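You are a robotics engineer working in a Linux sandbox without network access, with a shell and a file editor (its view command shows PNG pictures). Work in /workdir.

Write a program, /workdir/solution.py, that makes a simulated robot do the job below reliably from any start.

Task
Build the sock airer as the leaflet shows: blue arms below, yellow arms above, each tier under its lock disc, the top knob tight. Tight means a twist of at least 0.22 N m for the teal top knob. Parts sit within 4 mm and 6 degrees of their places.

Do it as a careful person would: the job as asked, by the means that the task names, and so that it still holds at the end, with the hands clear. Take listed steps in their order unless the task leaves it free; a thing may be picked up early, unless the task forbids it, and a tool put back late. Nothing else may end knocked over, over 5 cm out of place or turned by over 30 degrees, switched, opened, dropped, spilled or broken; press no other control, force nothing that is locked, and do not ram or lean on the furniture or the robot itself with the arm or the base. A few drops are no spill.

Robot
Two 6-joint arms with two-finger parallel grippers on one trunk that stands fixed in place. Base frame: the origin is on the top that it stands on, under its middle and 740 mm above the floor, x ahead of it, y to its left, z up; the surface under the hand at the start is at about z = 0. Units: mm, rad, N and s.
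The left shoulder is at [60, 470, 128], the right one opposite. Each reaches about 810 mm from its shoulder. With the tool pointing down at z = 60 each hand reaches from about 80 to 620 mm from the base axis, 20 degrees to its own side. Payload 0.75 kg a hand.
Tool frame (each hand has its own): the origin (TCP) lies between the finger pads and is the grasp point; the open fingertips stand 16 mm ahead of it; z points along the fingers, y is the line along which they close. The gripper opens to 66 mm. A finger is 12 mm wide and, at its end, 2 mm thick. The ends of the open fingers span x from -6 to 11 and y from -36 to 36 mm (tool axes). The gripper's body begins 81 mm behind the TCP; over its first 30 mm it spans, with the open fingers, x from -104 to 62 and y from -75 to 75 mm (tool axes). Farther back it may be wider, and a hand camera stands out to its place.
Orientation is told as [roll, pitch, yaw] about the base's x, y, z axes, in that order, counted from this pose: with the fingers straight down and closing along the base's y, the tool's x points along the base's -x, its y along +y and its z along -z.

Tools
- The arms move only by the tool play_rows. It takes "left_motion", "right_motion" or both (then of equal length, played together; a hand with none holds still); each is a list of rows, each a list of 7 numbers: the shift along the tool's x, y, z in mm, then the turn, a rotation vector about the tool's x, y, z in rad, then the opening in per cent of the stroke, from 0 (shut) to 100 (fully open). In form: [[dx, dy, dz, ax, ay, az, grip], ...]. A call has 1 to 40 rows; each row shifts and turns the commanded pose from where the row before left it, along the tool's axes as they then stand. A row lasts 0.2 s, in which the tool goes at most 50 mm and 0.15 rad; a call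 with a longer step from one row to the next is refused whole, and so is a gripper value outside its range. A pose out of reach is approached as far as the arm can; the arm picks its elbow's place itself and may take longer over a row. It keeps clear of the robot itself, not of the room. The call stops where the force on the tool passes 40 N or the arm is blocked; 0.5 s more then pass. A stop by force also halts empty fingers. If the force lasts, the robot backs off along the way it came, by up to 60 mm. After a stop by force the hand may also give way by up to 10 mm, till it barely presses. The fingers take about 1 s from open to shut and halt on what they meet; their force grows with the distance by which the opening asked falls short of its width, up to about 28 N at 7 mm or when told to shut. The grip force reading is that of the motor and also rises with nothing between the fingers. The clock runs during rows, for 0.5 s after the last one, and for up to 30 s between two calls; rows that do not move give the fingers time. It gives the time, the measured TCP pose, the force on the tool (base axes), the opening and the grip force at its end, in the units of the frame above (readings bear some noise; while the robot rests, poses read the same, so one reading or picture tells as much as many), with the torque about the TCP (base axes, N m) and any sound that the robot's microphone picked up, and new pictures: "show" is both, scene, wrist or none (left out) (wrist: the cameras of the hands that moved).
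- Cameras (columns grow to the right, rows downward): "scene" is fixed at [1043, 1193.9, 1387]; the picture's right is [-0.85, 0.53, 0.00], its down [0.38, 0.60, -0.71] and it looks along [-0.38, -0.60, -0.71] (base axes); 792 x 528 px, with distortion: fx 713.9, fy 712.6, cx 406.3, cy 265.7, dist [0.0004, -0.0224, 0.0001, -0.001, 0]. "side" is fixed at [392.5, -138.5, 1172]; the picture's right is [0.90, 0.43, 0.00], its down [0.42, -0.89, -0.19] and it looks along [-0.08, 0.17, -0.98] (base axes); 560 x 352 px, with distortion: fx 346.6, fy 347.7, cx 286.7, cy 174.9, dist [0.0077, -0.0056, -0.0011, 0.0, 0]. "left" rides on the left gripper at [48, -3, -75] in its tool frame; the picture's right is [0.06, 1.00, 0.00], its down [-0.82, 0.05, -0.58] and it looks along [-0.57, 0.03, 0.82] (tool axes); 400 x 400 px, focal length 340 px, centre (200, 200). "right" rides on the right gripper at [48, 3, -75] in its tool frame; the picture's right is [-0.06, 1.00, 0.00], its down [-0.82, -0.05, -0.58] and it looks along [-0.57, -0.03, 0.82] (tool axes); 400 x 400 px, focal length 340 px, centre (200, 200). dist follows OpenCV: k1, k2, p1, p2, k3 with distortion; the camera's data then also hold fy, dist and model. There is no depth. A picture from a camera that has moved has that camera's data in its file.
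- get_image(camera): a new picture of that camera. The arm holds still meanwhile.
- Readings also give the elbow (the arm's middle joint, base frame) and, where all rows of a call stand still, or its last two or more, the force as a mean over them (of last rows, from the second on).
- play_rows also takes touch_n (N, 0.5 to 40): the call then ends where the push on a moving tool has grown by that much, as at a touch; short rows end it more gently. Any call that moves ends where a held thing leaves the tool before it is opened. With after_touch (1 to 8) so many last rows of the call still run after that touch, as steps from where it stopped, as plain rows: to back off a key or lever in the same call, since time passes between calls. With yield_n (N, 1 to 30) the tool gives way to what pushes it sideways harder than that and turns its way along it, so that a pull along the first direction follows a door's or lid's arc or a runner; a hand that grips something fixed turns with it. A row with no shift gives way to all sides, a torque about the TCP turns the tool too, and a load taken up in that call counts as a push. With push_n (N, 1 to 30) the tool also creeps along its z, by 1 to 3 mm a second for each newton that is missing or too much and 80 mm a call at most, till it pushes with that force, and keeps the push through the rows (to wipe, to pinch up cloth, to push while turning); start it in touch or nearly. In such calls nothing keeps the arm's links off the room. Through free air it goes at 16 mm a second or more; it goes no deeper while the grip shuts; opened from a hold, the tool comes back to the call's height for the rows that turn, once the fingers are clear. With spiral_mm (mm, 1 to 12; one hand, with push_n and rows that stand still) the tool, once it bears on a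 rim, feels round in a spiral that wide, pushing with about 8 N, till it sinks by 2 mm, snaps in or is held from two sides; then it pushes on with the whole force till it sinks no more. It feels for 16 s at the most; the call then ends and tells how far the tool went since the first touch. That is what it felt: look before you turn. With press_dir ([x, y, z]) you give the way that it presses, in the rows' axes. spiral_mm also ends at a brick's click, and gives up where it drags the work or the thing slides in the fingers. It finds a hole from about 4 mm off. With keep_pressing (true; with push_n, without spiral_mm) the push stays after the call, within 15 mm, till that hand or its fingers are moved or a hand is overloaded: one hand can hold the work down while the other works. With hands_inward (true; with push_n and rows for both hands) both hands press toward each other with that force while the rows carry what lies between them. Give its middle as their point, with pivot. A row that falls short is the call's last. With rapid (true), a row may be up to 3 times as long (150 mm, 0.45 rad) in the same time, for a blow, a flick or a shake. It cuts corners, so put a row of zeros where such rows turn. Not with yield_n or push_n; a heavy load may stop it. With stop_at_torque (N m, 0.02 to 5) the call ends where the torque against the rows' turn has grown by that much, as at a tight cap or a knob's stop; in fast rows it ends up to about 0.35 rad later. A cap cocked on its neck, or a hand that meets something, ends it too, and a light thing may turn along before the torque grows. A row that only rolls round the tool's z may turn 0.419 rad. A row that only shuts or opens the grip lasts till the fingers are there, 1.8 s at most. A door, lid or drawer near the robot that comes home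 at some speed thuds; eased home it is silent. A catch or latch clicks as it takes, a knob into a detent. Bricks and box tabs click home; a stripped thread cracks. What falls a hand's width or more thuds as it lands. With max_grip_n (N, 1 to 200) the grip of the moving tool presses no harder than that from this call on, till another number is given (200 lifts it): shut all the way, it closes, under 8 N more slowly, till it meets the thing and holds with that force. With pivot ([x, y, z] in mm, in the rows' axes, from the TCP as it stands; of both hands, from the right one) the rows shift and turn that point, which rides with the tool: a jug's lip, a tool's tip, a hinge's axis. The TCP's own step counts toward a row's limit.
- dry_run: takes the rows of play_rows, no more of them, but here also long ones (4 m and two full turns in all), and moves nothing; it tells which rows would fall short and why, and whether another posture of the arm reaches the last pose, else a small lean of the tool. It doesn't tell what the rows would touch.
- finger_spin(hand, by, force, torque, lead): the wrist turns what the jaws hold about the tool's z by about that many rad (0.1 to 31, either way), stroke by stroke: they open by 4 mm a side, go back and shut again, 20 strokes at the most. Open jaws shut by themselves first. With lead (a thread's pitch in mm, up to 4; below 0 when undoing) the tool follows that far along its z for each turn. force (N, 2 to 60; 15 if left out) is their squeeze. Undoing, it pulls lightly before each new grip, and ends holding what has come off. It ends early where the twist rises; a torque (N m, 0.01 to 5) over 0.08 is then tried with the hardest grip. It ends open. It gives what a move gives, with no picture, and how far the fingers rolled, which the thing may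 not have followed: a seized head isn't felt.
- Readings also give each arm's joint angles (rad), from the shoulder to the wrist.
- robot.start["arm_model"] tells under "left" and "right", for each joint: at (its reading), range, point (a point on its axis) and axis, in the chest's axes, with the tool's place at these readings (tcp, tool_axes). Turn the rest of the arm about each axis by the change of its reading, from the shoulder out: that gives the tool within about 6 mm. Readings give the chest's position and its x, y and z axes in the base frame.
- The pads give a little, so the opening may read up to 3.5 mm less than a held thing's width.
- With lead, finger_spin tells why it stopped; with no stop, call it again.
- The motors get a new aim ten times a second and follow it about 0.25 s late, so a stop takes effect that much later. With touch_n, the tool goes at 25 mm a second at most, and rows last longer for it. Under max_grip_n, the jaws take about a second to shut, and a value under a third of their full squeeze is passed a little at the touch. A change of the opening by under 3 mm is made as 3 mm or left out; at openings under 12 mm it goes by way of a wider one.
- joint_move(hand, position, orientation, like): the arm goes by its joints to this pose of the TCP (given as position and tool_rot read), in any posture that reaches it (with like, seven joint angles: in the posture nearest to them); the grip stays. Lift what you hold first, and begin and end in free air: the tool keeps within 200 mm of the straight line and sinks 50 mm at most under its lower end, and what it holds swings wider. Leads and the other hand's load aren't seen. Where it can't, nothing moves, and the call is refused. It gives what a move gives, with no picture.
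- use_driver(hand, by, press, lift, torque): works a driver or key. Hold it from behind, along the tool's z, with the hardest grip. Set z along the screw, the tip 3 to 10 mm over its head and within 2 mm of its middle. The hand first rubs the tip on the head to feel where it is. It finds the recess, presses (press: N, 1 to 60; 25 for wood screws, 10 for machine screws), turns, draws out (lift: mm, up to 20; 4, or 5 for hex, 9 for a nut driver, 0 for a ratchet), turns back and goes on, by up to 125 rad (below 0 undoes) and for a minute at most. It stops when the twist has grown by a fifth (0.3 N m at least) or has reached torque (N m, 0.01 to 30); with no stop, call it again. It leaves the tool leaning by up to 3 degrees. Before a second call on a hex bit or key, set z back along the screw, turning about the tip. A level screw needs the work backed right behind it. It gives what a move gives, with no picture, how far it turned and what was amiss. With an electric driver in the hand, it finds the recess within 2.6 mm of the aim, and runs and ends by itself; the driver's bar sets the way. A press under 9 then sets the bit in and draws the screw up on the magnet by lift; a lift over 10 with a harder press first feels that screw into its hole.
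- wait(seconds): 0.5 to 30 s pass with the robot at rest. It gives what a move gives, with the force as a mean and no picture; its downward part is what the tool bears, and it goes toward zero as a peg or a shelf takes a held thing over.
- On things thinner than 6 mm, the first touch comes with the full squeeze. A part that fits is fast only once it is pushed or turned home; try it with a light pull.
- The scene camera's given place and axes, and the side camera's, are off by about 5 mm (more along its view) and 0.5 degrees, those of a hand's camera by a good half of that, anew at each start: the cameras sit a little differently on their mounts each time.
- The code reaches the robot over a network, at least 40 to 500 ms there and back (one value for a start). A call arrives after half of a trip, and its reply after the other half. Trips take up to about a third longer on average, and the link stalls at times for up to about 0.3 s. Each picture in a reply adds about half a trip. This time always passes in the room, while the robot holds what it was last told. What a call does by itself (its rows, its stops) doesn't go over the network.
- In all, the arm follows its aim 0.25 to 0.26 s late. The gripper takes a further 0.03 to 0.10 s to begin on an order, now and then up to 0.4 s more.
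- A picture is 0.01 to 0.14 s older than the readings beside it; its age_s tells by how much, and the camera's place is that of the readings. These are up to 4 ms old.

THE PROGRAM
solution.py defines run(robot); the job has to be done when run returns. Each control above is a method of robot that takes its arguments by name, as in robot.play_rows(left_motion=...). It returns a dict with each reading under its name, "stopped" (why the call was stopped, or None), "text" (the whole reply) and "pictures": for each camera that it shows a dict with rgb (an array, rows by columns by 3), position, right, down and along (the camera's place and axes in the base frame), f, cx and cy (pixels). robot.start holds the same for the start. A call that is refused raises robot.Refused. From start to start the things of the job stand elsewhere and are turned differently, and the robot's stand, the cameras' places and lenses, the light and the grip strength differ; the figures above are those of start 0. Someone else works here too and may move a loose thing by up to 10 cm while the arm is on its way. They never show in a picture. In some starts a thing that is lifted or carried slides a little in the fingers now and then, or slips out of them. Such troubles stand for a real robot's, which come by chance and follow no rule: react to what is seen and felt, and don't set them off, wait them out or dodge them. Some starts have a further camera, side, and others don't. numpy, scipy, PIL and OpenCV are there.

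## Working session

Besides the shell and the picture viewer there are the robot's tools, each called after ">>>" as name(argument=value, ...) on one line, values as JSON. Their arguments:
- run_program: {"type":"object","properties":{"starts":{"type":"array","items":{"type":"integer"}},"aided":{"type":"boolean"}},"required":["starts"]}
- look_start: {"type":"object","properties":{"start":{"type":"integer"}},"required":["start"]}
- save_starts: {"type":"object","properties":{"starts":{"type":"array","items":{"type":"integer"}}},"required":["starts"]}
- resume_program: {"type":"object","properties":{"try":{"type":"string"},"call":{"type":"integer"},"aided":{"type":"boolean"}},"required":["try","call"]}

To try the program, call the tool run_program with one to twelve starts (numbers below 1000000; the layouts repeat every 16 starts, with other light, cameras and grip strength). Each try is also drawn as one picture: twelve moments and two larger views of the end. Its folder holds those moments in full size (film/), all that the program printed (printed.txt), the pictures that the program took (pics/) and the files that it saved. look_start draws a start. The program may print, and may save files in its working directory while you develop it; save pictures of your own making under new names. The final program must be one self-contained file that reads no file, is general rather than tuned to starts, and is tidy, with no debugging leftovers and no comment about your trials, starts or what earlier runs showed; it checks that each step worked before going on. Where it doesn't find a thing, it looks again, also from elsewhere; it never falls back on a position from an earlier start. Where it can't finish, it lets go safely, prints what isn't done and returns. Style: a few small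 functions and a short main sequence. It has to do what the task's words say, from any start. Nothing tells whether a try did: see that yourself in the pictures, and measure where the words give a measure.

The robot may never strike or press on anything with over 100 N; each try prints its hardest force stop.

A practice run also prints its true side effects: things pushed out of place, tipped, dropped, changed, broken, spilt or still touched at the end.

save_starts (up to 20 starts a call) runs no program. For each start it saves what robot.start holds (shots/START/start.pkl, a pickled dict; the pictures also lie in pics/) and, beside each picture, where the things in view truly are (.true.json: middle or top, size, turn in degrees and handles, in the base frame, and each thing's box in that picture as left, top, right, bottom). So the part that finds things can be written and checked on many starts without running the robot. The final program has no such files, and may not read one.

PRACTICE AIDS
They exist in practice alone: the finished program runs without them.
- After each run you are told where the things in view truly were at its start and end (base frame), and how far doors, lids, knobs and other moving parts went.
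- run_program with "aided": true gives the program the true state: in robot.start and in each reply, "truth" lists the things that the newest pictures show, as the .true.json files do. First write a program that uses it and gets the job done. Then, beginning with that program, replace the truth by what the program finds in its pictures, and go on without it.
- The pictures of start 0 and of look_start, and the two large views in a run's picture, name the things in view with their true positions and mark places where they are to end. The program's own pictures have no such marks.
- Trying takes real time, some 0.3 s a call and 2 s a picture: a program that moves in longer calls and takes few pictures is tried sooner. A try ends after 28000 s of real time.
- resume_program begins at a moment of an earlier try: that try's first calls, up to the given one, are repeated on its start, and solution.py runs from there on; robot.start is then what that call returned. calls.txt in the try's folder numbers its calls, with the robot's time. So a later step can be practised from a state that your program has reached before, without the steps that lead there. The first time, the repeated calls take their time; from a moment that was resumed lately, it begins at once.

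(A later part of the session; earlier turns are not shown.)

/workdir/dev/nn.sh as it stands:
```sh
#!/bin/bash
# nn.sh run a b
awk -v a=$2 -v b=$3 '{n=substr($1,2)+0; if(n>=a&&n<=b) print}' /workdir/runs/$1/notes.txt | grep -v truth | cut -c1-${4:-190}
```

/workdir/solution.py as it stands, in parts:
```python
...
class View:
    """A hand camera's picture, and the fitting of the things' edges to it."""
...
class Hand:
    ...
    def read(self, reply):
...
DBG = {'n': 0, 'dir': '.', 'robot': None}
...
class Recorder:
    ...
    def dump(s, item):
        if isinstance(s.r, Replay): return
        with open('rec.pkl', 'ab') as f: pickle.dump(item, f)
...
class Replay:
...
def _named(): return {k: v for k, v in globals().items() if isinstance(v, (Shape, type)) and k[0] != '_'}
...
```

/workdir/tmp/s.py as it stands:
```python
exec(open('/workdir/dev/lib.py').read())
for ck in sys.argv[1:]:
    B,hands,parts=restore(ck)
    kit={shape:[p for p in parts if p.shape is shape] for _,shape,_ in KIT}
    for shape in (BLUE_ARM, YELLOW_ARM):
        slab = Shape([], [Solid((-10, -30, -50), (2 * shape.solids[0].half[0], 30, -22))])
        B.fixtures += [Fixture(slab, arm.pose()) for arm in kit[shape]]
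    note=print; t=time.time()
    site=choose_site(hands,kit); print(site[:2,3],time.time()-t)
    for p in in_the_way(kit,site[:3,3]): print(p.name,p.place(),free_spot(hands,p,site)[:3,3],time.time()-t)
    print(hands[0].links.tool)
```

```bash
cd /workdir; cat src/p7_skills.py
```

```text
# ---------------------------------------------------------------- taking and placing

PAD = np.array([3, 0, 12.0])
RISE = 45
TAB = 22
TWIST = 0.33
LEANS = np.array([-30, -20, -10, 0, 10, 20, 30, 40, 50]) * DEG


def copies(shape):
    """The turns that leave a shape as it was."""
    return np.array([pose(turn=angle * Z) for angle in np.arange(0, 6.28, shape.period or 15 * DEG)])


@functools.cache
def grasps(shape):
    """Ways to hold a shape: the tool's poses in its frame, and what each costs."""
    def clear(lean):
        return 1.2 + 4.5 * np.cos(lean) + 5.1 * abs(np.sin(lean))

    if shape.period > np.pi:
        ways = [((out, 0, shape.grip), tool_turn(yaw, lean), lean, out / 40 + 0.4 * (yaw == 0))
                for out, yaw, lean in itertools.product((16, 24, 34, 46, 60), (np.pi, 0), LEANS)]
        ways += [((out, side * (clear(lean) - 5), 5), spin(0, -side * np.pi / 2) @ tool_turn(yaw, lean), lean, 1 + 0.5 * (out < 30))
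                 for out, side, yaw, lean in itertools.product((16, 57), (1, -1), (np.pi, 0), LEANS[1:6:2])]
        ways += [((0, 3 * side, -15), spin(0, -side * angle * DEG) @ tool_turn(-side * facing * np.pi / 2, 0), 0, 1)
                 for side in (1, -1) for angle, facing in ((45, 1), (50, 1), (55, 1), (55, -1), (135, 1), (135, -1))]
    elif shape.colour:
        ways = [((0, 0, max(shape.grip, clear(lean))), tool_turn(yaw, lean), lean, 0)
                for yaw in (np.arange(4) * 15 * DEG if shape is HUB else [SIXTH / 2]) for lean in LEANS]
    else:
        ways = [((0, 0, shape.grip if lean < 35 * DEG else 2 * shape.solids[0].half[2] + 18), tool_turn(SIXTH / 2, lean), lean, 0)
                for lean in (*LEANS, 70 * DEG, 100 * DEG)]
    return (np.array([pose(place, turn) @ pose(-PAD) for place, turn, _, _ in ways]),
            np.array([cost + 2 * (lean - 0.15) ** 2 for _, _, lean, cost in ways]))


def opening_for(shape):
    return min(66, shape.width + 18)


def ease(hand, part, T, heights, opening, least):
    """For each grasp: the least strain of holding the part at T and above it, and the turn of the part that gives it."""
    turns, poses = copies(part.shape), grasps(part.shape)[0]
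    tools = (T @ turns[:, None] @ poses).reshape(-1, 4, 4)
    cost = np.zeros(len(tools))
    for height in heights:
        ok = np.isfinite(cost)
        cost[ok] += strain(hand, raised(tools[ok], height), opening, least - part.failures / 2, skip=[part], load=False) / len(heights)
    cost = cost.reshape(len(turns), -1)
    if part.shape is KNOB and T[2, 3] > 100:
        cost = sum(np.roll(cost, k, 0) for k in range(-2, 3)) / 3
    return cost.min(0), turns[cost.argmin(0)]


def taking(hand, part, start):
    return ease(hand, part, start, (5, RISE), opening_for(part.shape), 3)


def placing(hand, part, goal, depth):
    return ease(hand, part, goal, (5, depth + 20), min(66, part.shape.width + 8), 2)


def plan(hands, part, start, goal, depth=20):
    """The best hand and grasp for taking a part from a start to a goal, with their cost and the turn of the goal that goes with them."""
    poses, costs = grasps(part.shape)
    plans = []
    for hand in hands:
        (at_start, start_turns), (at_goal, goal_turns) = taking(hand, part, start), placing(hand, part, goal, depth)
        k = np.argmin(total := costs + at_start + at_goal + CHANCE.uniform(0, 0.4 * part.failures, len(costs)))
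        plans.append((total[k], hand, start_turns[k] @ poses[k], goal_turns[k] @ inv(start_turns[k])))
    return min(plans, key=lambda plan: plan[0])


def best_arm(hands, arms, goals):
    """The arm for the first goal, such that the other arms can still go to the other goals."""
    at_start = np.array([[taking(hand, arm, arm.pose())[0] for hand in hands] for arm in arms])
    at_goal = np.array([[placing(hand, arms[0], goal, TAB)[0] for hand in hands] for goal in goals])
    table = (at_goal[:, None] + at_start + grasps(arms[0].shape)[1]).min((2, 3)).clip(0, 50)
    table[0] += 0.02 * np.arange(len(arms))
    return arms[linear_sum_assignment(table)[1][0]]


def astray(part):
    """How far a part that rests somewhere may be from where it is thought to be, along and about the base's axes."""
    return spread([4, 4, 0.3], [0.3, 0.3, 15 if part.shape.period == SIXTH and part.pose()[2, 2] > 0.7 else 3 * (part.shape.period > 0)])


def grab(hand, part, grasp):
    """Looks at a part from close by and grips it."""
    hand.opening = 66
    travel(hand, raised(part.pose() @ grasp, 60))
    for height, share in ((28, 1), (14, 0.2)):
        if not confirm(hand.look(), part, share * astray(part), astray(part), level(part.pose())):
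            raise Trouble('the %s is not where it was' % part.name)
        hand.opening = opening_for(part.shape)
        hand.reach(raised(part.pose() @ grasp, height), 1.5)
    hand.reach(part.pose() @ grasp, 1.3, 8, PAD, 1)
    show(hand, 'at grasp', part.pose() @ grasp)
    hand.grip(0)
    if abs(hand.width - part.shape.width) > 3:
        raise Trouble('the fingers missed the %s' % part.name)
    part.hold, part.homes, part.rest = grasp @ pose(PAD), [(part.local(), part.parent)] * 2, part.pose()
    miss = inv(hand.pose() @ pose(PAD)) @ part.pose() @ part.hold
    part.put(pose(PAD + miss[:3, 3] * [1, 0, 1], turn_of(miss) * Y) @ inv(part.hold), spread([0.7, 0.3, 0.7], [0.4, 0.5, 0.7]) * (1 + (part.failures > 0)), hand, part.hold)
    hand.held = part


def lift(hand, rise=RISE):
    hand.glide(raised(hand.pose(), rise), 15)
    show(hand, 'lifted')
    check_hold(hand, hand.look())


def measure_hold(hand, view, jolted=False):
    """Measures how the held part sits between the fingers; tells whether it is there. One that cannot be seen is only felt."""
    part, was = hand.held, hand.held.local()
    part.loosen(spread([1.2 * (part.shape.period > np.pi), 0, 0], 0))
    seen = confirm(view, part, spread([0.3, 0, 0.3], [0, 4 if jolted else 0.5, 0]), spread([4, 0.5, 7], [0.5, 8, 1]), part.hold)
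    d = inv(was @ part.hold) @ part.local() @ part.hold; note('HOLD', part.name, d[:3, 3], turn_of(d) / DEG)
    return (seen or part.score[1] < 20) and abs(hand.width - part.shape.width) < 3.5


def check_hold(hand, *how):
    if not measure_hold(hand, *how):
        raise Trouble('lost hold of the ' + hand.held.name)


def peek(hand, T, thing):
    """A picture from a pose near T at which the held part hides little of the thing."""
    part, yaw = hand.held, np.arctan2(T[1, 0], T[0, 0])
    shifts = np.array(list(itertools.product(np.arange(-60, 31, 10), np.arange(-50, 51, 10), (0, 20, 45, 80))), float)
    poses = np.array([moved(T, shift) for shift in shifts @ spin(2, yaw).T])
    eyes, points = poses @ hand.camera.local(), apply(thing.pose(), thing.shape.edges[-1][:, :3])
    shown = clear_of(hand.camera.cover(hand.fingers()), hand.camera.project(points, eyes))
    back, wider = inv(poses @ part.local()), points + 2 * unit((points - thing.place()) * [1, 1, 0])
    shown &= ~part.shape.hides(apply(back, wider), (back @ eyes)[:, None, :3, 3])
    cost = strain(hand, poses, hand.width, 6) + 5 * (1 - shown.mean(1)) + norm(shifts, axis=1) / 60
    if np.isinf(cost.min()):
        raise Trouble('no place to look from')
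    note('peek', shifts[cost.argmin()], shown.mean(1)[cost.argmin()])
    travel(hand, poses[cost.argmin()])
    return hand.look()


def let_go(hand, rise):
    hand.held = None
    hand.grip(min(66, hand.width + 9))
    hand.glide(raised(back := hand.pose() @ pose(-14 * Z), rise - 10), 12, via=back)


def lower(hand, goal, depth):
    """Lowers the held part from above its guides, wriggling where it sticks; returns how far above the goal it has stopped."""
    back, tip = inv(hand.held.local()), apply(hand.held.local(), hand.held.shape.skin.min(0) * Z * (hand.held.shape.period > np.pi) / 2)

    def height():
        return hand.miss(goal @ back, tip)[2]

    for stage, within in ((depth + 15, 4), (depth + 9, 4), (depth + 3.5, 0.7)):
        hand.reach(raised(goal, stage) @ back, within, 6, tip, 0.2)
        note('   stage', stage, hand.miss(raised(goal, stage) @ back, tip))
    wriggles = 0
    while stage > -3 and wriggles < 3:
        stage = max(min(stage, height()) - (8 if stage > depth - 14 else 20), -3)
        hand.glide(raised(goal, stage) @ back, 5)
        note('   stage %.1f' % stage, hand.miss(raised(goal, stage) @ back, tip), hand.force)
        while height() > max(stage + 4.5, 3) and wriggles < 3:
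            wriggles, stage, angles = wriggles + 1, height() - 6, np.linspace(0, 4 * np.pi, 17)[1:]
            swing = np.sin(angles / 4) * (0.8 + 0.7 * wriggles)
            hand.follow([moved(goal, [s * np.cos(a), s * np.sin(a), stage], s * np.sin(1.5 * a) * 2 * DEG * Z) @ back for a, s in zip(angles, swing)])
            note('   WRIGGLE %.1f' % stage, hand.miss(raised(goal, stage) @ back, tip), hand.force)
    return height()


def guides_of(base):
    """The base and its nearest neighbours, which help to tell where it is."""
    return [base] + [thing for thing in base.belief.things if thing is base.parent or thing.parent is base and thing.shape.period < np.pi][-2:]


def insert(hand, base, seat, depth):
    """Puts the held part onto its seat on the base; the two first meet at this depth above the seat."""
    part, guides = hand.held, guides_of(base)
    for attempt in range(4):
        above = raised(base.pose() @ seat, depth + 20) @ inv(part.local())
        view = peek(hand, above, guides[0])
        check_hold(hand, view, attempt > 0)
        if not confirm(view, guides[0], spread([0.3, 0.3, 0.1], [0.2, 0.2, 0.5]), spread([4, 4, 0.5], [0.5, 0.5, 8])):
            raise Trouble('cannot see the ' + guides[0].name)
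        view.see(guides[1:], 0.6)
        travel(hand, raised(base.pose() @ seat, depth + 20) @ inv(part.local()))
        part.rest = base.pose() @ seat
        left = lower(hand, part.rest, depth)
        if left < 3 and part.shape is not KNOB and measure_hold(hand, hand.look()):
            left = (part.place() - apply(base.pose(), seat[:3, 3]))[2] - 0.5
        if left < 3:
            break
        hand.glide(raised(hand.pose(), depth + 20 - left), 6)
    else:
        raise Trouble('the %s does not go in' % part.name)
    note('SEATED', part.name, left, attempt)


def release(hand, base, seat, depth):
    """Lets go of a part on its seat, and looks whether it has stayed there."""
    part, arm = hand.held, hand.held.shape.period > np.pi
    droop = pose(9 * X, 4 * DEG * Y) @ pose(-9 * X) if arm else np.eye(4)
    part.put(seat @ droop, spread([0.5, 0.5, 0.7], [0.5, 1.5 if arm else 0.5, 2 * (part.shape.period > 0)]), base)
    let_go(hand, max(depth + 10, 50))
    seen = hand.look().see([part] + guides_of(base))
    d = inv(seat @ droop) @ part.local(); note('RESULT', part.name, d[:3, 3], turn_of(d) / DEG)
    if part not in seen or gap(part.local(), seat)[0] > 4:
        raise Trouble('the %s has not stayed on its seat' % part.name)


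def swing(hand, goal):
    """The angles between which the hand can turn the held part about its axis at the goal."""
    ends, skip = [], [thing for thing in hand.belief.things if thing.shape in (DISC, SHORT_POLE)]
    for angles in np.outer([1, -1], np.arange(25)) * 5 * DEG:
        poses = np.array([goal @ pose(turn=angle * Z) @ inv(hand.held.local()) for angle in angles])
        ends.append(angles[np.cumprod(strain(hand, poses, 44, 2, skip=skip, load=False)[1:] < 1.3).sum()])
    return ends


def screw(hand, seat):
    """Turns the knob down its thread, stroke by stroke, until it bears the twist beyond what the wrist's friction reads."""
    knob, goal = hand.held, seat @ pose(turn=yaw_of(inv(seat) @ hand.held.pose()) * Z)
    back, (first, last), knob.homes, wrings = inv(knob.local()), swing(hand, goal), [], 0

    def turn(start, end, **options):
        height = max(0, 6 - 0.2 * sum(angle for angle, _ in knob.strokes)) - (end < start - 2 * DEG)
        angles = np.linspace(start, end, 2 + int(abs(end - start) / (5 * DEG)))[1:]
        stopped = hand.follow([raised(goal, height) @ pose(turn=angle * Z) @ back for angle in angles], **options)
        return stopped, yaw_of(inv(goal) @ knob.pose())

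    note('swing', first / DEG, last / DEG)
    turn(0, first)
    while len(knob.strokes) < 120 and first - last > 32 * DEG:
        stopped, angle = turn(first, last + 12 * DEG, learn=0.2, stop_at_torque=0.25)
        knob.strokes.append((first - angle, hand.torque[2]))
        turned, idle, twists = np.sum(knob.strokes, 0)[0], np.median(knob.strokes, 0)[1], [0, 0]
        note('stroke', turned / DEG, stopped, hand.miss(goal @ pose(turn=angle * Z) @ back, PAD), hand.force, hand.torque, hand.width)
        for aim in angle - np.arange(1, 13) * DEG if stopped or hand.torque[2] > idle + 0.12 else ():
            _, angle = turn(aim + DEG, aim)
            twists.append(hand.torque[2] - idle)
            note('   wring', angle / DEG, hand.torque, hand.force, hand.width)
            if np.mean(twists[-3:]) > max(TWIST - 0.015 * wrings, 0.25):
                if turned < 5 * np.pi:
                    raise Trouble('the knob jams on its thread')
                turn(angle, angle + 18 * DEG)
                note('   eased', yaw_of(inv(goal) @ hand.held.pose()) / DEG, hand.torque)
                turn(angle + 18 * DEG, angle + 13 * DEG)
                return
        wrings += max(twists) > 0.15
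        hand.grip(44)
        turn(angle, first, learn=0.4)
        hand.grip(0)
        if abs(hand.width - KNOB.width) > 3.5:
            raise Trouble('lost hold of the knob')
    raise Trouble('the knob does not get tight')


def leave(hand, T):
    """Lets go of a part that rests as it would at T, but for its place and yaw."""
    part, here = hand.held, hand.held.pose()
    T = moved(T, (here - T)[:3, 3] * [1, 1, 0], yaw_of(here @ inv(T)) * Z)
    part.put(T, astray(part) / 2, about=level(T))
    part.rest = T
    let_go(hand, RISE)
    if not confirm(hand.look(), part, spread(0, 0), astray(part), level(T)):
        raise Trouble('the %s is not where it was put' % part.name)


def set_down(hand, T):
    back = inv(hand.held.local())
    travel(hand, raised(T, 40) @ back)
    for stage in (16, 5):
        hand.reach(raised(T, stage) @ back, 1.5, 8, PAD, 0.5)
    hand.glide(raised(T, -2) @ back, 4)
    show(hand, 'set down', T @ back)
    leave(hand, T)


def pick(hands, part, goal, depth):
    """Grips the part so that it can go to the goal; returns the hand and the turn of the goal that suits it."""
    for hand in hands:
        if not hand.aim_known:
            park(hand)
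    cost, hand, grasp, turn = plan(hands, part, part.pose(), goal, depth)
    note('PLAN', part.name, hand.side, cost, grasp[:3, 3], np.arccos(-grasp[2, 2]) / DEG, grasp[:3, 0])
    if np.isinf(cost):
        raise Trouble('no way to move the ' + part.name)
    grab(hand, part, grasp)
    return hand, turn


def move(hands, part, goal):
    hand, turn = pick(hands, part, goal, 20)
    lift(hand)
    set_down(hand, goal @ turn)


def slide(hands, part, goal):
    """Slides a part that is too heavy to carry over the table, bearing a little of its weight."""
    hand, _ = pick(hands, part, goal, 20)
    aim = raised(hand.pose(), 4)
    for _ in range(12):
        shift, turn = (goal[:3, 3] - part.place()) * [1, 1, 0], wrap(yaw_of(goal) - yaw_of(part.pose()), part.shape.period)
        share = min(0.8, 20 / (norm(shift) + 1), 0.15 / (abs(turn) + 0.01))
        if norm(shift) < 5 and abs(turn) < 1.5 * DEG or gap(aim, hand.pose())[0] > 45:
            break
        last, aim = aim, moved(aim, share * shift, share * turn * Z)
        hand.follow([between(last, aim, k / 5) for k in range(1, 6)])
        show(hand, 'slid', aim)
    hand.glide(raised(hand.pose(), 1))
    show(hand, 'eased')
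    leave(hand, goal)


def room_at(belief, points, skip):
    """How far points over the table are from everything that stands on it."""
    solids = [(inv(thing.pose()), solid) for thing in belief.things + belief.fixtures if thing not in skip for solid in thing.shape.solids]
    columns = points[..., None, :] * [1, 1, 0] + np.outer([12, 30], Z)
    return np.min([solid.distance(apply(back, columns)).min(-1) for back, solid in solids if solid is not ROOM.solids[0]], 0)


def free_spots(part, site, turn):
    """Poses on the table, turned thus and by some yaw, that are clear of the site and of other things; the nearest come first."""
    belief, skin = part.belief, part.shape.skin @ turn.T
    marks = [middle_of(thing.shape, thing.pose()) for thing in belief.things + belief.fixtures[1:]]
    spots = np.array([pose((x, y, -skin[:, 2].min()), spin(2, CHANCE.uniform(0, 7) * (part.shape.period > 0)) @ turn)
                      for x in range(-60, 500, 15) for y in range(-480, 481, 15)])
    rim = apply(spots, part.shape.skin[ConvexHull(skin[:, :2]).vertices[::1 + int(part.shape.solids[0].radius / 15)]])
    rim = np.concatenate([rim, (rim + np.roll(rim, 1, 1)) / 2, rim.mean(1, keepdims=True)], 1)
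    ok = np.any([rim[..., 0] < x + 25 - 0.1 * abs(rim[..., 1] - y) for x, y, _ in marks], 0).all(1) & (norm((rim - site)[..., :2], axis=2) > 230).all(1)
    spots = spots[ok][room_at(belief, rim[ok], [part]).min(1) > 32]
    return spots[np.argsort(norm(spots[:, :3, 3] - part.place(), axis=1))]


def best_spot(hands, part, goal):
    """A free pose on the table to which the part can be taken, and from which it can go on to the goal or else be stood up."""
    lying = [spin(0, np.pi / 2), spin(0, -np.pi / 2)] if part.shape.period > np.pi else [rest[0] for rest in rests(part.shape)[1:]]
    for turns in ([np.eye(3)], lying):
        options = []
        for turn in turns:
            spots = free_spots(part, goal[:3, 3], turn)
            for k, spot in enumerate(spots[::1 + len(spots) // 60]):
                onward = pose((*spot[:2, 3], -part.shape.skin[:, 2].min()), yaw_of(spot) * Z) if turns is lying else goal
                if np.isfinite(cost := plan(hands, part, part.pose(), spot)[0]):
                    options.append((cost + plan(hands, part, spot, onward)[0] + k / 40, len(options), spot))
        if options and np.isfinite(min(options)[0]):
            return min(options)[2]
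    raise Trouble('no way to move the ' + part.name)


def put_aside(hands, part, goal):
    move(hands, part, best_spot(hands, part, goal))


def mount(hands, part, base, seat, depth):
    """Takes a part to its seat, by way of the table if no grasp suits both ends. After a slip it may be on its guides already."""
    if part.failures > 1:
        align(hands, base)
    off = inv(base.pose() @ seat) @ part.pose()
    guided = norm(off[:2, 3]) < 5 and off[2, 3] < depth + 5 and off[2, 2] > 0.9
    if guided and off[2, 3] < 3 and part.shape is not KNOB:
        return part.put(seat @ off, spread(0.7, 1), base)
    for _ in range(0 if guided else 2):
        if np.isinf(plan(hands, part, part.pose(), base.pose() @ seat, depth)[0]):
            put_aside(hands, part, base.pose() @ seat)
    hand, turn = pick(hands, part, base.pose() @ seat, depth)
    if part.shape is not KNOB:
        lift(hand, max(RISE, guided * (depth + 20 - off[2, 3])))
        insert(hand, base, seat @ turn, depth)
    else:
        if not guided:
            lift(hand)
            insert(hand, base, raised(seat @ turn, 5), depth - 5)
            part.strokes = []
        screw(hand, base.pose() @ seat)
    release(hand, base, seat @ turn, depth)
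```

```bash
cd /workdir; cat src/p8_main.py; cat dev/ex12.py dev/ex17.py dev/dbg.py
```

```text
# ---------------------------------------------------------------- the job

KIT = (('foot', FOOT, 1), ('dish', DISH, 1), ('long pole', LONG_POLE, 1), ('short pole', SHORT_POLE, 1), ('hub', HUB, 2), ('lock disc', DISC, 2),
       ('knob', KNOB, 1), ('blue arm', BLUE_ARM, 6), ('yellow arm', YELLOW_ARM, 6), ('pole holder', HOLDER, 1))
SMALL = (HUB, DISC, KNOB)


def two_hands(robot):
    belief = Belief()
    hands = [Hand(robot, belief, side) for side in ('left', 'right')]
    hands[0].other, hands[1].other = hands[::-1]
    return hands


def survey(hands, kit):
    """Finds all the parts."""
    belief = hands[0].belief
    belief.fixtures = [Fixture(ROOM), Fixture(UNSEEN)]
    for hand in hands:
        hand.jump(raised(hand.pose(), 270 - hand.pose()[2, 3]))
    for hand in hands:
        park(hand)
    search(hands, sum(kit.values(), []))
    belief.fixtures.pop()
    for shape in (BLUE_ARM, YELLOW_ARM):
        orient(hands, kit[shape])
        slab = Shape([], [Solid((-10, -30, -50), (2 * shape.solids[0].half[0], 30, -26))])
        belief.fixtures += [Fixture(slab, arm.pose()) for arm in kit[shape]]


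def leaflet(hands, kit):
    """The leaflet's steps: the part, what it goes on, its seat there and the depth of the fit."""
    (foot,), (dish,), (long,), (short,) = (kit[shape] for shape in (FOOT, DISH, LONG_POLE, SHORT_POLE))
    yield dish, foot, pose(22 * Z), 40
    for tier, (pole, base, height, shape) in enumerate(((long, foot, 34, BLUE_ARM), (short, long, 160, YELLOW_ARM))):
        hub, body, end = kit[HUB][tier], pole.shape.solids[0].half[2] * 2, pole.shape.top
        yield pole, base, pose(height * Z), base.shape.top + 2 - height
        yield hub, pole, pose(body * Z), end + 2 - body
        while arms := [arm for arm in kit[shape] if arm.parent is not hub]:
            slots = free_slots(hands, hub, kit[shape])
            yield best_arm(hands, arms, [hub.pose() @ slot for slot in slots]), hub, slots[0], TAB
        yield kit[DISC][tier], pole, pose((body + 35) * Z), end + 2 - body - 35
    yield kit[KNOB][0], short, pose(132 * Z), 14


def free_slots(hands, hub, arms):
    """The hub's empty slots; those farthest from the hand that brings the arms come first."""
    slots = [pose(turn=k * SIXTH * Z) @ pose((18.85, 0, 24)) for k in range(6)]
    slots = [slot for slot in slots if not any(arm.parent is hub and gap(arm.local(), slot)[0] < 9 for arm in arms)]
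    shoulder = min((hand.links.shoulder for hand in hands), key=lambda shoulder: sum(norm(shoulder - arm.place()) for arm in arms))
    return sorted(slots, key=lambda slot: -norm(apply(hub.pose(), slot[:3, 3]) - shoulder))


def nearest_first(kit, point):
    for parts in kit.values():
        parts.sort(key=lambda part: norm((part.place() - point)[:2]))


def in_the_way(kit, point):
    """The small parts that would lie under the airer at this point."""
    swept = kit[FOOT][0].belief.near(kit[FOOT][0].place(), point, 70)
    return [part for shape in SMALL for part in kit[shape] if norm((part.place() - point)[:2]) < (160 if part is kit[HUB][0] else 245)
            or part in swept and norm(part.place() - point) < norm(part.place() - kit[FOOT][0].place()) + 20]


def rehearse(hands, kit, site):
    """What it would cost to build the airer with its foot at this pose."""
    belief, parts = hands[0].belief, sum(kit.values(), [])
    state, things, places = belief.state(), belief.things, [(part.base, part.parent) for part in parts]
    nearest_first(kit, site[:3, 3])
    costs = [0.3 * len(in_the_way(kit, site[:3, 3]))]
    belief.things = [thing for thing in belief.things if thing.shape not in SMALL]
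    kit[FOOT][0].put(site, 0)
    for part, base, seat, depth in leaflet(hands, kit):
        if part.shape in SMALL:
            belief.things.append(part)
        else:
            costs.append(min(12, plan(hands, part, part.pose(), base.pose() @ seat, depth)[0]))
        part.put(seat, 0, base)
    belief.go_back(state)
    belief.things = things
    for part, (base, parent) in zip(parts, places):
        part.base, part.parent = base, parent
    note('site', site[:2, 3], round(yaw_of(site) / DEG), np.round(costs, 1), sum(costs))
    return sum(costs)


def choose_site(hands, kit):
    """The pose of the foot at which both hands can best reach all that they have to."""
    here, skip = kit[FOOT][0].pose(), kit[FOOT] + [part for shape in SMALL for part in kit[shape]]
    points = [np.array([x, y, 0.0]) for x in (175, 205) for y in (-40, -10, 20, 50, 80)]
    sites = [here] + [pose(point, SIXTH / 2 * Z) for point in points if room_at(hands[0].belief, point, skip) > 115]
    site = min(sites, key=lambda site: rehearse(hands, kit, site) + 1.5 * (site is not here))
    nearest_first(kit, site[:3, 3])
    return site


def free_hand(hand):
    """Takes what the hand still holds back to where it came from, or else lets go, and draws back. Tells whether the part is back."""
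    part = hand.held
    if part and part.homes and abs(hand.width - part.shape.width) < 3.5:
        local, parent = part.homes.pop()
        hand.glide(raised(hand.pose(), 20))
        if parent:
            insert(hand, parent, local, 26)
            release(hand, parent, local, 26)
        else:
            set_down(hand, local)
        return True
    if part:
        part.put(part.pose(), 0)
        let_go(hand, 50)
    elif not hand.parked:
        hand.grip(min(66, hand.width + 9))
        hand.glide(raised(hand.pose(), 30))
    return False


def recover(hands, part):
    """After a step has failed: frees the hands and finds the part again."""
    if not any([free_hand(hand) for hand in hands]):
        part.belief.things = [thing for thing in part.belief.things if thing is not part]
        note('GONE', part.name, part.place())
        if part.shape is FOOT:
            search(hands, [part], [(0.5, FOOT, part.pose())])
        else:
            locate(hands, part)
        note('FOUND', part.place(), np.arccos(part.pose()[2, 2]) / DEG); tshow(part.name.split()[-1])


def persist(action, hands, part, *how):
    """Does something with a part; if that fails, finds the part anew and tries again."""
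    for part.failures in range(7):
        try:
            if part.failures:
                recover(hands, part)
            return action(hands, part, *how)
        except Trouble as trouble:
            note('TROUBLE', trouble); tshow(None)
            print('Trouble:', trouble)
    raise Trouble('gave up on the ' + part.name)


def prepare(hands, kit):
    """Clears a site for the airer and stands the foot there."""
    foot = kit[FOOT][0]
    persist(inspect, hands, foot)
    site = choose_site(hands, kit)
    for part in in_the_way(kit, site[:3, 3]):
        persist(put_aside, hands, part, raised(site, 200))
    for _ in range(3):
        note('FOOT', foot.place(), yaw_of(foot.pose()) / DEG, site[:3, 3], yaw_of(site) / DEG); tshow('foot')
        if norm(foot.place() - site[:3, 3]) > 9 or abs(wrap(yaw_of(foot.pose()) - yaw_of(site), SIXTH)) > 5 * DEG:
            persist(slide, hands, foot, site)
            persist(inspect, hands, foot)
    align(hands, foot)


def withdraw(hands):
    """Leaves both hands empty and clear of the airer."""
    for hand in hands:
        for _ in range(3):
            with contextlib.suppress(Trouble, hand.robot.Refused):
                if hand.held:
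                    free_hand(hand)
                if not hand.parked:
                    park(hand)


def run(robot):
    hands, done = two_hands(robot), []
    kit = {shape: [Thing(hands[0].belief, name, shape, np.eye(4), spread(0, 0)) for _ in range(count)] for name, shape, count in KIT}
    try:
        survey(hands, kit)
        prepare(hands, kit)
        for part, base, seat, depth in leaflet(hands, kit):
            persist(mount, hands, part, base, seat, depth)
            done.append(part)
        print('The airer is built and its knob is tight.')
    except (Trouble, robot.Refused) as trouble:
        left = [part.name for _, shape, _ in KIT[1:-1] for part in kit[shape] if part not in done]
        print('Not finished: %s. Still to be fitted: %s.' % (trouble, ', '.join(left)))
    withdraw(hands)

def run(robot):
    robot=Recorder(robot); t0=time.process_time()
    try:
        if CK: hands,kit,done=restore(CK,robot)
        else:
            hands=two_hands(robot)
            kit = {shape: [Thing(hands[0].belief, name, shape, np.eye(4), spread(0, 0)) for _ in range(count)] for name, shape, count in KIT}
            survey(hands,kit); done=-1; checkpoint((hands,kit,done))
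        if done<0 and LAST>=0:
            prepare(hands,kit); done=0; checkpoint((hands,kit,done)); tshow('foot')
        for s in leaflet(hands,kit):
            if done>=LAST: break
            if s[0].parent is s[1]: continue
            persist(mount,hands,*s); done+=1; checkpoint((hands,kit,done))
        note('DONE')
    except Trouble as e: print(e); note('FAILED',e)
    withdraw(hands)
    note('cpu',time.process_time()-t0)

def run(robot):
    robot=Recorder(robot); t0=time.process_time()
    hands,kit,done,part=restore(CK,robot)
    for t in sum(kit.values(),[]):
        if not hasattr(t,'homes'): t.homes=[t.home]*2 if t.home else []
    try:
        for s in leaflet(hands,kit):
            if done>=LAST: break
            if s[0].parent is s[1]: continue
            if part is not None:
                part.failures=1; recover(hands,part); part=None
            persist(mount,hands,*s); done+=1; checkpoint((hands,kit,done))
        note('DONE')
    except Trouble as e: print(e); note('FAILED',e)
    withdraw(hands)
    note('cpu',time.process_time()-t0)

# ---- development hooks
import pickle, os, time, zlib
np.set_printoptions(precision=2, suppress=True, linewidth=200)
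DBG = {'n': 0, 'dir': '.', 'robot': None}
def note(*a):
    with open(os.path.join(DBG['dir'], 'notes.txt'), 'a') as f: print('[%d]' % (DBG['robot'].n if DBG['robot'] else 0), *a, file=f)
class Recorder:
    def __init__(s, robot):
        s.r = robot; s.start = robot.start; s.Refused = robot.Refused; s.n = 0; s.truth = robot.start.get('truth'); DBG['robot'] = s
        s.dump(('start', {}, robot.start))
    def dump(s, item):
        if isinstance(s.r, Replay): return
        with open('rec.pkl', 'ab') as f: pickle.dump(item, f)
    def __getattr__(s, name):
        if name.startswith('__'): raise AttributeError(name)
        def call(**kw):
            try: r = getattr(s.r, name)(**kw)
            except s.Refused as e:
                s.dump((name, kw, 'REFUSED ' + str(e))); note('REFUSED', name, e); raise
            s.n += 1; s.dump((name, kw, r)); s.truth = r.get('truth', s.truth)
            extra = [l for l in r['text'].split('\n') if not l.startswith(('time_s', 'left_', 'right_', 'chest', 'taken', 'stops so far')) and 'joints allow' not in l]
            if extra: note('   >>', extra)
            return r
        return call
def records(path):
    out = []
    with open(path, 'rb') as f:
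        while True:
            try: out.append(pickle.load(f))
            except EOFError: return out
class Replay:
    class Refused(Exception): pass
    def __init__(s, path): s.L = records(path); s.start = s.L[0][2]; s.i = 0
    def __getattr__(s, name):
        if name.startswith('__'): raise AttributeError(name)
        def call(**kw):
            s.i += 1
            if s.i >= len(s.L) or s.L[s.i][0] != name: raise SystemExit('replay ends at %d: %s' % (s.i, name))
            r = s.L[s.i][2]
            if isinstance(r, str): raise s.Refused(r)
            return r
        return call
def overlay(v, things, k=2):
    im = cv2.resize(v.rgb[..., ::-1], None, fx=k, fy=k, interpolation=cv2.INTER_CUBIC)
    for b, c in things:
        for u in v.outline(b)[1]: cv2.circle(im, tuple(np.round(((u + 0.5) * k - 0.5) * 16).astype(int)), 13, c, -1, cv2.LINE_AA, 4)
    return im
_see = View.see
def see(v, things, *a, **k):
    things = list(things); before = [inv(v.camera.pose()) @ t.pose() for t in things]
    seen = _see(v, things, *a, **k)
    note('see', v.camera.name, *['%s%s(%.2f,%d,%.1fmm,%.1fd)' % ('' if t in seen else '!', t.name, *getattr(t, 'score', (0, 0)), gap(b, inv(v.camera.pose()) @ t.pose())[0], gap(b, inv(v.camera.pose()) @ t.pose())[1] / DEG) for t, b in zip(things, before) if getattr(t, 'score', (0, 0))[1] > 0])
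    v.shown = getattr(v, 'shown', {}); v.shown.update({t: (0, 0, 255) if t in seen else (255, 0, 255) for t in things})
    v.tag = getattr(v, 'tag', DBG['robot'].n if DBG['robot'] else 0)
    cv2.imwrite(os.path.join(DBG['dir'], 'v%04d_%s.jpg' % (v.tag, v.camera.name)), overlay(v, v.shown.items()), [1, 85])
    return seen
View.see = see
def show(h, tag='', T=None):
    P = h.pose(); e = ''
    if T is not None: e = 'err %s %s' % (P[:3, 3] - T[:3, 3], turn_of(P @ inv(T)) / DEG)
    note(tag, h.side, 't', h.reply['time_s'], P[:3, 3], e, 'F', h.force, 'T', h.torque, 'w', h.width)
def truth(name=None):
    return [t for t in DBG['robot'].truth or [] if name is None or name in t['name']]
def tshow(name):
    note('   truth', [(t['name'][:9], t['centre'], t['yaw'], t['tilt']) for t in truth(name)])
def down(yaw, tilt=0.):
    return pose(turn=yaw * Z)[:3, :3] @ pose(turn=-tilt * Y)[:3, :3] @ DOWN
import io
def _named(): return {k: v for k, v in globals().items() if isinstance(v, (Shape, type)) and k[0] != '_'}
def checkpoint(state):
    names = {id(v): k for k, v in _named().items()}
    class P(pickle.Pickler):
        def persistent_id(s, o): return 'robot' if o is DBG['robot'] else names.get(id(o))
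    with open(os.path.join(DBG['dir'], 'ck%04d.pkl' % DBG['robot'].n), 'wb') as f: P(f).dump((DBG['robot'].n, state))
    note('CHECKPOINT')
def restore(path, robot=None):
    class U(pickle.Unpickler):
        def persistent_load(s, k): return robot if k == 'robot' else globals()[k]
    n, state = U(open(path, 'rb')).load()
    if robot is not None: robot.n = n
    return state
SLIP = {}; _luck = {'rng': None, 'left': None}
_play = Hand.play
def play(h, aims, **o):
    """development only: lets the held part go after a random carried distance"""
    if not h.held or h.opening > 0 or not SLIP: _luck['left'] = None; return _play(h, aims, **o)
    if _luck['rng'] is None: _luck['rng'] = np.random.default_rng(int(abs(h.belief.things[0].place()[0]) * 1000) + SLIP.get('seed', 0))
    if _luck['left'] is None: _luck['left'] = _luck['rng'].uniform(*SLIP.get('range', (30, 260))) if _luck['rng'].random() < SLIP.get(h.held.name, 0) * (h.held.failures < SLIP.get('again', 1)) else 1e9
    last = h.aim
    for k, a in enumerate(aims):
        _luck['left'] -= norm(a[:3, 3] - last[:3, 3]); last = a
        if _luck['left'] < 0:
            rows = h.rows(aims[:k + 1])[-38:] if k < 30 else None
            if rows is None: _luck['left'] = 1; break
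            rows[-1][6] = min(100, (h.width + 14) / .66); rows += [[0.] * 6 + [rows[-1][6]]] * 2
            h.robot.play_rows(**{h.side + '_motion': rows})
            h.read(h.robot.play_rows(**{h.side + '_motion': [[0.] * 6 + [min(100, (h.width + 14) / .66) if h.width > 20 else 0.]] * 2})); h.aim_known = False
            note('EVENT slipped', h.held.name, h.pose()[:3, 3]); _luck['left'] = 1e9
            raise Trouble('the %s has slipped out' % h.held.name)
    return _play(h, aims, **o)
Hand.play = play
```

```bash
cd /workdir; bash dev/nn.sh 027_start23 243 330 170 | grep -v '>>' | head -60
```

```text
[245] GONE hub [305.67 -56.46 128.93]
[250] see right hub(0.76,23,3.3mm,0.5d) blue arm(0.81,44,1.0mm,0.6d) !dish(0.44,34,3.3mm,0.5d) blue arm(0.92,70,0.8mm,0.6d) blue arm(0.65,23,1.3mm,0.6d)
[250] see right !hub(0.05,155,0.0mm,0.0d)
[250] see right !hub(0.05,157,0.0mm,0.0d)
[252] see right hub(0.69,154,2.4mm,0.3d)
[252] see right !hub(0.06,158,0.0mm,0.0d)
[252] see right !hub(0.05,157,0.0mm,0.0d)
[254] see right hub(0.72,119,2.8mm,0.1d) dish(0.59,157,3.0mm,0.1d) !blue arm(0.20,19,3.1mm,0.1d)
[254] see right !hub(0.07,158,0.0mm,0.0d)
[254] see right !hub(0.07,158,0.0mm,0.0d)
[256] see right hub(0.78,143,3.1mm,0.3d) !blue arm(0.08,24,2.9mm,0.3d) dish(0.77,96,2.3mm,0.3d) blue arm(0.90,31,2.1mm,0.3d) !blue arm(0.11,26,2.7mm,0.3d)
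[256] LOCATE [0.43] [389.53 -13.37  12.  ] 0.0
[259] see right hub(0.72,137,3.2mm,0.9d) blue arm(0.94,51,2.3mm,0.8d) !dish(0.20,73,4.6mm,0.8d) blue arm(0.95,39,1.5mm,0.9d) blue arm(1.00,45,1.4mm,0.9d) blue arm(0.91,32
[259] LOCATE [0.43 0.47] [389.81 -14.72  12.  ] 0.0
[261] see right lock disc(0.68,25,5.0mm,0.6d) knob(0.96,27,2.4mm,0.6d) yellow arm(0.87,53,3.6mm,0.7d) yellow arm(0.70,56,3.4mm,0.7d) yellow arm(0.92,52,4.0mm,0.7d) yellow
[261] LOCATE [0.42 0.47 0.45] [390.71 -15.42  12.  ] 0.0
[264] see right hub(0.76,139,1.5mm,0.2d)
[264] see right !hub(0.30,154,0.0mm,0.0d)
[264] see right !hub(0.29,141,0.0mm,0.0d)
[266] see right hub(0.66,159,1.4mm,0.1d)
[266] see right !hub(0.34,158,0.0mm,0.0d)
[266] see right !hub(0.26,143,0.0mm,0.0d)
[268] see right knob(0.97,39,1.1mm,0.3d) hub(0.82,158,1.8mm,0.2d) dish(0.66,101,2.0mm,0.3d)
[268] see right !hub(0.27,129,0.0mm,0.0d)
[268] see right !hub(0.28,126,0.0mm,0.0d)
[270] see right knob(0.93,42,2.3mm,0.5d) hub(0.76,142,2.0mm,0.5d) !dish(0.27,44,2.4mm,0.5d) !blue arm(0.04,53,3.5mm,0.5d) !blue arm(0.00,29,3.5mm,0.5d)
[270] LOCATE [0.22 0.3  0.38 0.29] [380.45 -38.22  44.91] 0.0
[273] see right hub(0.78,156,1.0mm,0.1d) !blue arm(0.26,23,0.8mm,0.1d)
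[273] see right !hub(0.30,157,0.0mm,0.0d)
[273] see right !hub(0.26,156,0.0mm,0.0d)
[275] see right hub(0.73,153,1.6mm,0.2d)
[275] see right !hub(0.34,160,0.0mm,0.0d)
[275] see right !hub(0.29,159,0.0mm,0.0d)
[277] see right hub(0.79,153,2.2mm,0.0d) dish(0.82,124,2.4mm,0.0d)
[277] see right !hub(0.22,156,0.0mm,0.0d)
[277] see right !hub(0.26,158,0.0mm,0.0d)
[280] see left hub(0.69,114,2.4mm,0.4d) dish(0.99,145,1.2mm,0.3d)
[280] LOCATE [0.26 0.24 0.3  0.28 0.17] [410.31   0.11  12.  ] 0.0
[283] see left hub(0.74,157,2.2mm,0.8d) blue arm(0.58,76,2.3mm,0.9d) blue arm(0.63,34,3.5mm,0.8d) blue arm(0.53,23,4.0mm,0.9d) blue arm(0.54,45,2.6mm,0.9d) blue arm(0.63,
[283] see left !hub(0.28,160,0.0mm,0.0d)
[283] see left !hub(0.23,151,0.0mm,0.0d)
[285] see left hub(0.67,152,0.5mm,0.1d)
[285] see left !hub(0.23,161,0.0mm,0.0d)
[285] see left !hub(0.45,134,0.0mm,0.0d)
[288] see left hub(0.69,155,3.4mm,0.4d) dish(0.95,24,2.5mm,0.4d)
[288] see left !hub(0.21,154,0.0mm,0.0d)
[288] see left !hub(0.36,154,0.0mm,0.0d)
[290] see left hub(0.73,136,1.8mm,0.2d) !blue arm(0.03,28,2.4mm,0.2d) dish(0.95,106,1.7mm,0.2d) !blue arm(-0.00,21,2.4mm,0.2d)
[290] LOCATE [0.16 0.15 0.17 0.19 0.11 0.14] [387.05   9.33  12.01] 0.0
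[292] see left hub(0.70,138,1.3mm,0.8d) blue arm(0.80,95,3.3mm,0.8d) blue arm(0.60,29,4.3mm,0.8d) !dish(0.43,21,4.4mm,0.8d) blue arm(0.58,50,3.6mm,0.8d) blue arm(0.64,43,
[292] see left !hub(0.21,158,0.0mm,0.0d)
[292] see left !hub(0.35,156,0.0mm,0.0d)
[294] see left hub(0.62,123,0.4mm,0.1d)
[294] see left !hub(0.22,160,0.0mm,0.0d)
[294] see left !hub(0.22,154,0.0mm,0.0d)
[297] see left hub(0.75,148,1.2mm,0.1d) dish(0.99,55,1.6mm,0.1d)
[297] see left !hub(0.21,154,0.0mm,0.0d)
[297] see left !hub(0.25,145,0.0mm,0.0d)
[299] see left hub(0.70,125,1.0mm,0.5d) blue arm(0.94,50,1.6mm,0.6d) blue arm(1.00,49,1.7mm,0.5d) !dish(0.40,47,2.0mm,0.5d) blue arm(0.96,49,1.5mm,0.5d) blue arm(1.00,66,
[299] LOCATE [0.19 0.13 0.1  0.15 0.1  0.2  0.18] [365.84 -17.91  21.14] 0.0
```

```bash
cd /workdir; ls runs/027_start23 | head -50 | tr '\n' ' '; cat dev/mont.py; python3 dev/mont.py 3 0.6 runs/027_start23/v02{64,66,68,73,75,77}_right.jpg
```

```text
calls.txt film film.png notes.txt pics printed.txt rec.pkl solution.py v0250_right.jpg v0252_right.jpg v0254_right.jpg v0256_right.jpg v0259_right.jpg v0261_right.jpg v0264_right.jpg v0266_right.jpg v0268_right.jpg v0270_right.jpg v0273_right.jpg v0275_right.jpg v0277_right.jpg v0280_left.jpg v0283_left.jpg v0285_left.jpg v0288_left.jpg v0290_left.jpg v0292_left.jpg v0294_left.jpg v0297_left.jpg v0299_left.jpg v0302_right.jpg v0304_right.jpg v0306_right.jpg v0308_right.jpg v0310_right.jpg v0313_right.jpg v0315_right.jpg v0317_right.jpg v0320_right.jpg v0322_right.jpg v0324_right.jpg v0328_left.jpg v0331_right.jpg v0334_right.jpg v0338_left.jpg v0341_left.jpg v0344_left.jpg v0346_left.jpg v0348_left.jpg v0351_left.jpg import sys,cv2,numpy as np,os
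def mont(files,out,cols=3,scale=1.0):
    ims=[cv2.imread(f) for f in files]
    ims=[cv2.resize(i,None,fx=scale,fy=scale,interpolation=cv2.INTER_CUBIC if scale>=1 else cv2.INTER_AREA) for i in ims]
    for i,f in zip(ims,files): cv2.putText(i,os.path.basename(f)[:-4],(3,12),0,0.45,(0,255,255),1)
    h=max(i.shape[0] for i in ims); w=max(i.shape[1] for i in ims)
    rows=-(-len(ims)//cols); M=np.zeros((rows*h,min(cols,len(ims))*w,3),np.uint8)
    for k,i in enumerate(ims): M[k//cols*h:k//cols*h+i.shape[0],k%cols*w:k%cols*w+i.shape[1]]=i
    cv2.imwrite(out,M)
if __name__=='__main__': mont(sys.argv[3:],'/workdir/tmp/a.png',int(sys.argv[1]),float(sys.argv[2]))
```

View /workdir/tmp/a.png

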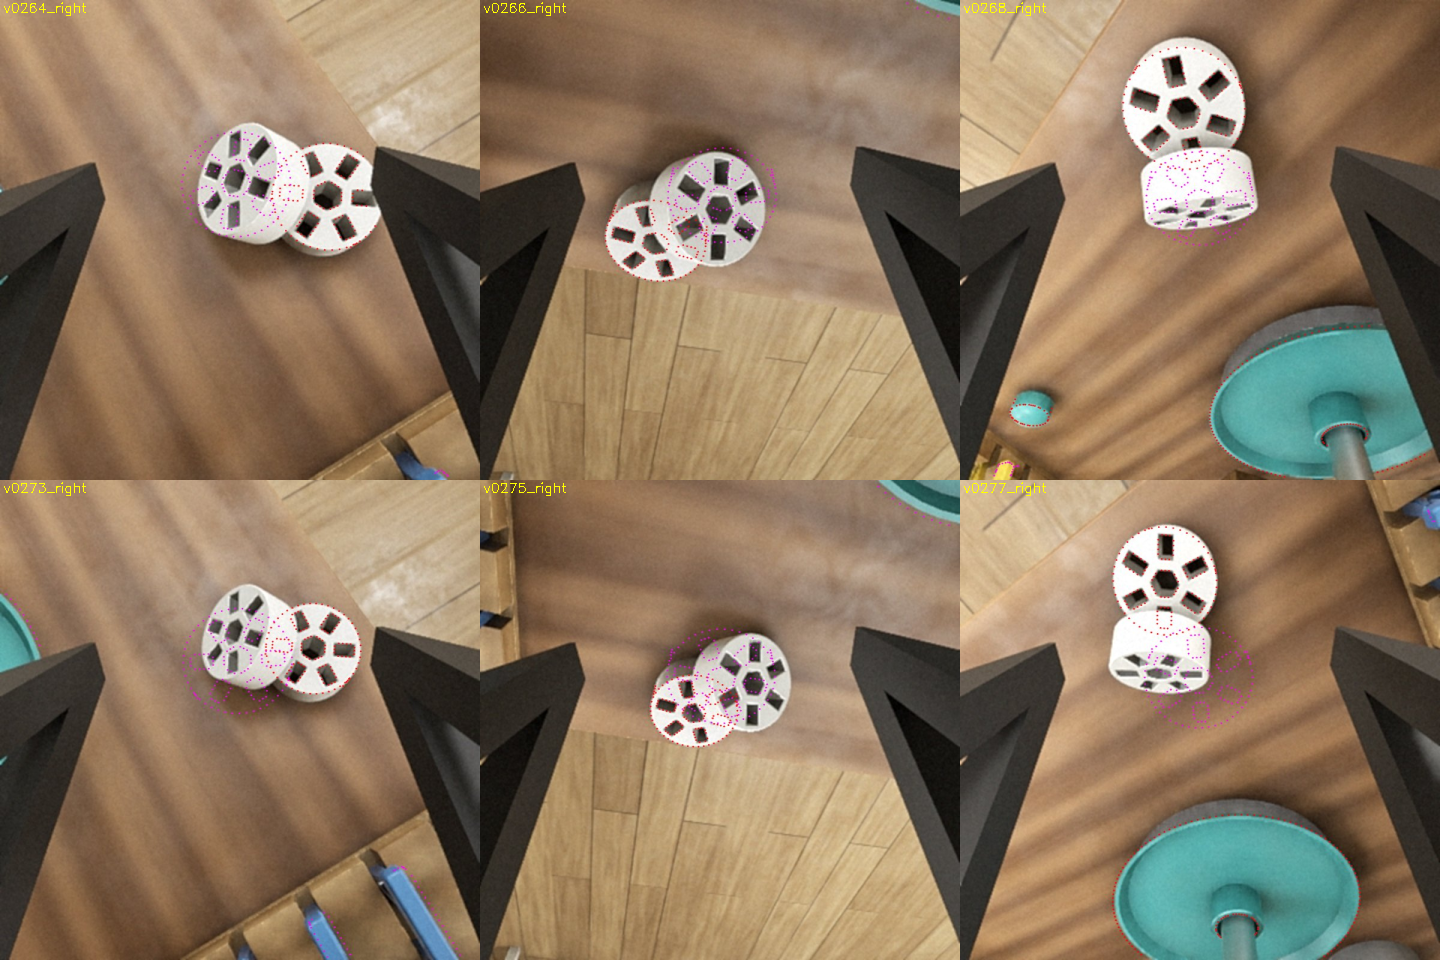

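```bash
cd /workdir; cat dev/replay.py dev/build.sh dev/ed.py; sed -n 1,40p dev/snap.py
```

```text
import sys
run_dir=sys.argv[1]; src=open(sys.argv[2] if len(sys.argv)>2 else '/workdir/solution.py').read()
exec(compile(src,'solution.py','exec')); DBG['dir']='/workdir/tmp'; open('/workdir/tmp/notes.txt','w')
run(Replay(run_dir+'/rec.pkl'))
#!/bin/bash
# build.sh extra files...
cd /workdir; cat src/p*.py > solution.py
for f in "$@"; do cat dev/$f >> solution.py; done
python3 -m py_compile solution.py
def sub(f,a,b):
    s=open(f).read(); assert s.count(a)==1,(f,a,s.count(a)); open(f,'w').write(s.replace(a,b))
def between(f,a,b,new):
    s=open(f).read(); i=s.index(a); j=s.index(b,i) if b else len(s); open(f,'w').write(s[:i]+new+s[j:])
P1,P2,P3,P4,P5,P6,P7,P8=('/workdir/src/p%s.py'%n for n in '1_math 2_shapes 3_world 4_hand 5_plan 6_find 7_skills 8_main'.split())
"""snap.py RUN: replays a run with its own solution.py, and saves the state before each check_hold / locate"""
import sys,os,importlib.util,pickle
run=sys.argv[1]; d='/workdir/runs/'+run; out='/workdir/tmp/snap/'+run; os.makedirs(out,exist_ok=True); os.chdir(out)
src=open(d+'/solution.py').read()
import types; S=types.ModuleType('solution'); sys.modules['solution']=S; exec(compile(src,'solution.py','exec'),S.__dict__)
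S.View.see=S._see; S.note=lambda *a:None
S.checkpoint_=S.checkpoint; S.checkpoint=lambda s:None
def save(tag,state):
    names = {id(v): k for k, v in S._named().items()}
    class P(pickle.Pickler):
        def persistent_id(s, o): return 'robot' if o is S.DBG['robot'] else names.get(id(o))
    with open('%s%04d.pkl'%(tag,S.DBG['robot'].n),'wb') as f: P(f).dump((S.DBG['robot'].n,state))
ch=S.check_hold
def check_hold(hand,view):
    im=view.image; view.image=None; rep=hand.reply,hand.other.reply; hand.reply=hand.other.reply=None
    save('hold',(hand,view,S.DBG['robot'].truth)); view.image=im; hand.reply,hand.other.reply=rep
    return ch(hand,view)
if len(sys.argv)<3: S.check_hold=check_hold
rc=S.recover
def recover(hands,part):
    f=sys._getframe()
    while 'kit' not in f.f_locals or 'done' not in f.f_locals: f=f.f_back
    save('rec',(hands,f.f_locals['kit'],f.f_locals['done'],part))
    if len(sys.argv)>2 and S.DBG['robot'].n>=int(sys.argv[2]): raise SystemExit('saved')
    return rc(hands,part)
S.recover=recover
try: S.run(S.Replay(d+'/rec.pkl'))
except BaseException as e: print(run,type(e),e)
print(run,'ended at',S.DBG['robot'].n)
```

```bash
cd /workdir; cat > dev/snapc.py <<'E'
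"""snapc.py RUN calls...: replays a run and saves (view, part, doubt, wide, about) at the first confirm after each of these calls"""
import sys,os,pickle,types
run=sys.argv[1]; want=set(map(int,sys.argv[2:])); d='/workdir/runs/'+run; out='/workdir/tmp/snap/'+run; os.makedirs(out,exist_ok=True); os.chdir(out)
S=types.ModuleType('solution'); sys.modules['solution']=S; exec(compile(open(d+'/solution.py').read(),'solution.py','exec'),S.__dict__)
S.View.see=S._see; S.note=lambda *a:None; S.checkpoint=lambda s:None
def save(tag,state):
    names = {id(v): k for k, v in S._named().items()}
    class P(pickle.Pickler):
        def persistent_id(s, o): return 'robot' if o is S.DBG['robot'] else names.get(id(o))
    with open('%s%04d.pkl'%(tag,S.DBG['robot'].n),'wb') as f: P(f).dump((S.DBG['robot'].n,state))
cf=S.confirm
def confirm(view,part,*how):
    n=S.DBG['robot'].n
    if n in want:
        want.discard(n); save('conf',(view,part,how,S.DBG['robot'].truth))
        if not want: raise SystemExit('saved')
    return cf(view,part,*how)
S.confirm=confirm
try: S.run(S.Replay(d+'/rec.pkl'))
except BaseException as e: print(run,type(e),e)
E
time python3 dev/snapc.py 027_start23 264 266 268; ls tmp/snap/027_start23; cat dev/holdw.py | head -20
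```

```text
027_start23 <class 'SystemExit'> saved
conf0264.pkl
conf0266.pkl
conf0268.pkl
import sys; sys.path.insert(0,'/workdir/dev')
from holdt import *
import time
ims=[]
for f in sorted(sum([glob.glob('tmp/snap/%s'%a) for a in sys.argv[1:]],[])):
    hand,view,truth=load(f); part=hand.held; was=part.local(); t=time.process_time()
    if os.environ.get("ONLY","") not in part.name: continue
    tt=true_tilt(part,truth); ok=measure_hold(hand,view); score=view.match(part)
    e=inv(was@part.hold)@part.local()@part.hold
    if os.environ.get("ONLY") or score[0]<0.78 or not ok or gap(e,np.eye(4))[0]>2.2 or gap(e,np.eye(4))[1]>3*DEG:
        print(f[18:20],f[-8:-4],part.name,tt,ok,'%.2f %d'%score,e[:3,3],turn_of(e)/DEG,'%.1fs'%(time.process_time()-t),flush=True)
        im=overlay(view,[(part,(0,0,255))],1); cv2.putText(im,f[18:20]+'/'+f[-8:-4],(5,20),0,0.6,(0,255,255),2); ims.append(im)
while len(ims)%4: ims.append(0*ims[0])
cv2.imwrite('tmp/a.png',np.vstack([np.hstack(ims[i:i+4]) for i in range(0,len(ims),4)][:5]))
real	0m38.000s
user	0m46.585s
sys	0m2.057s
```

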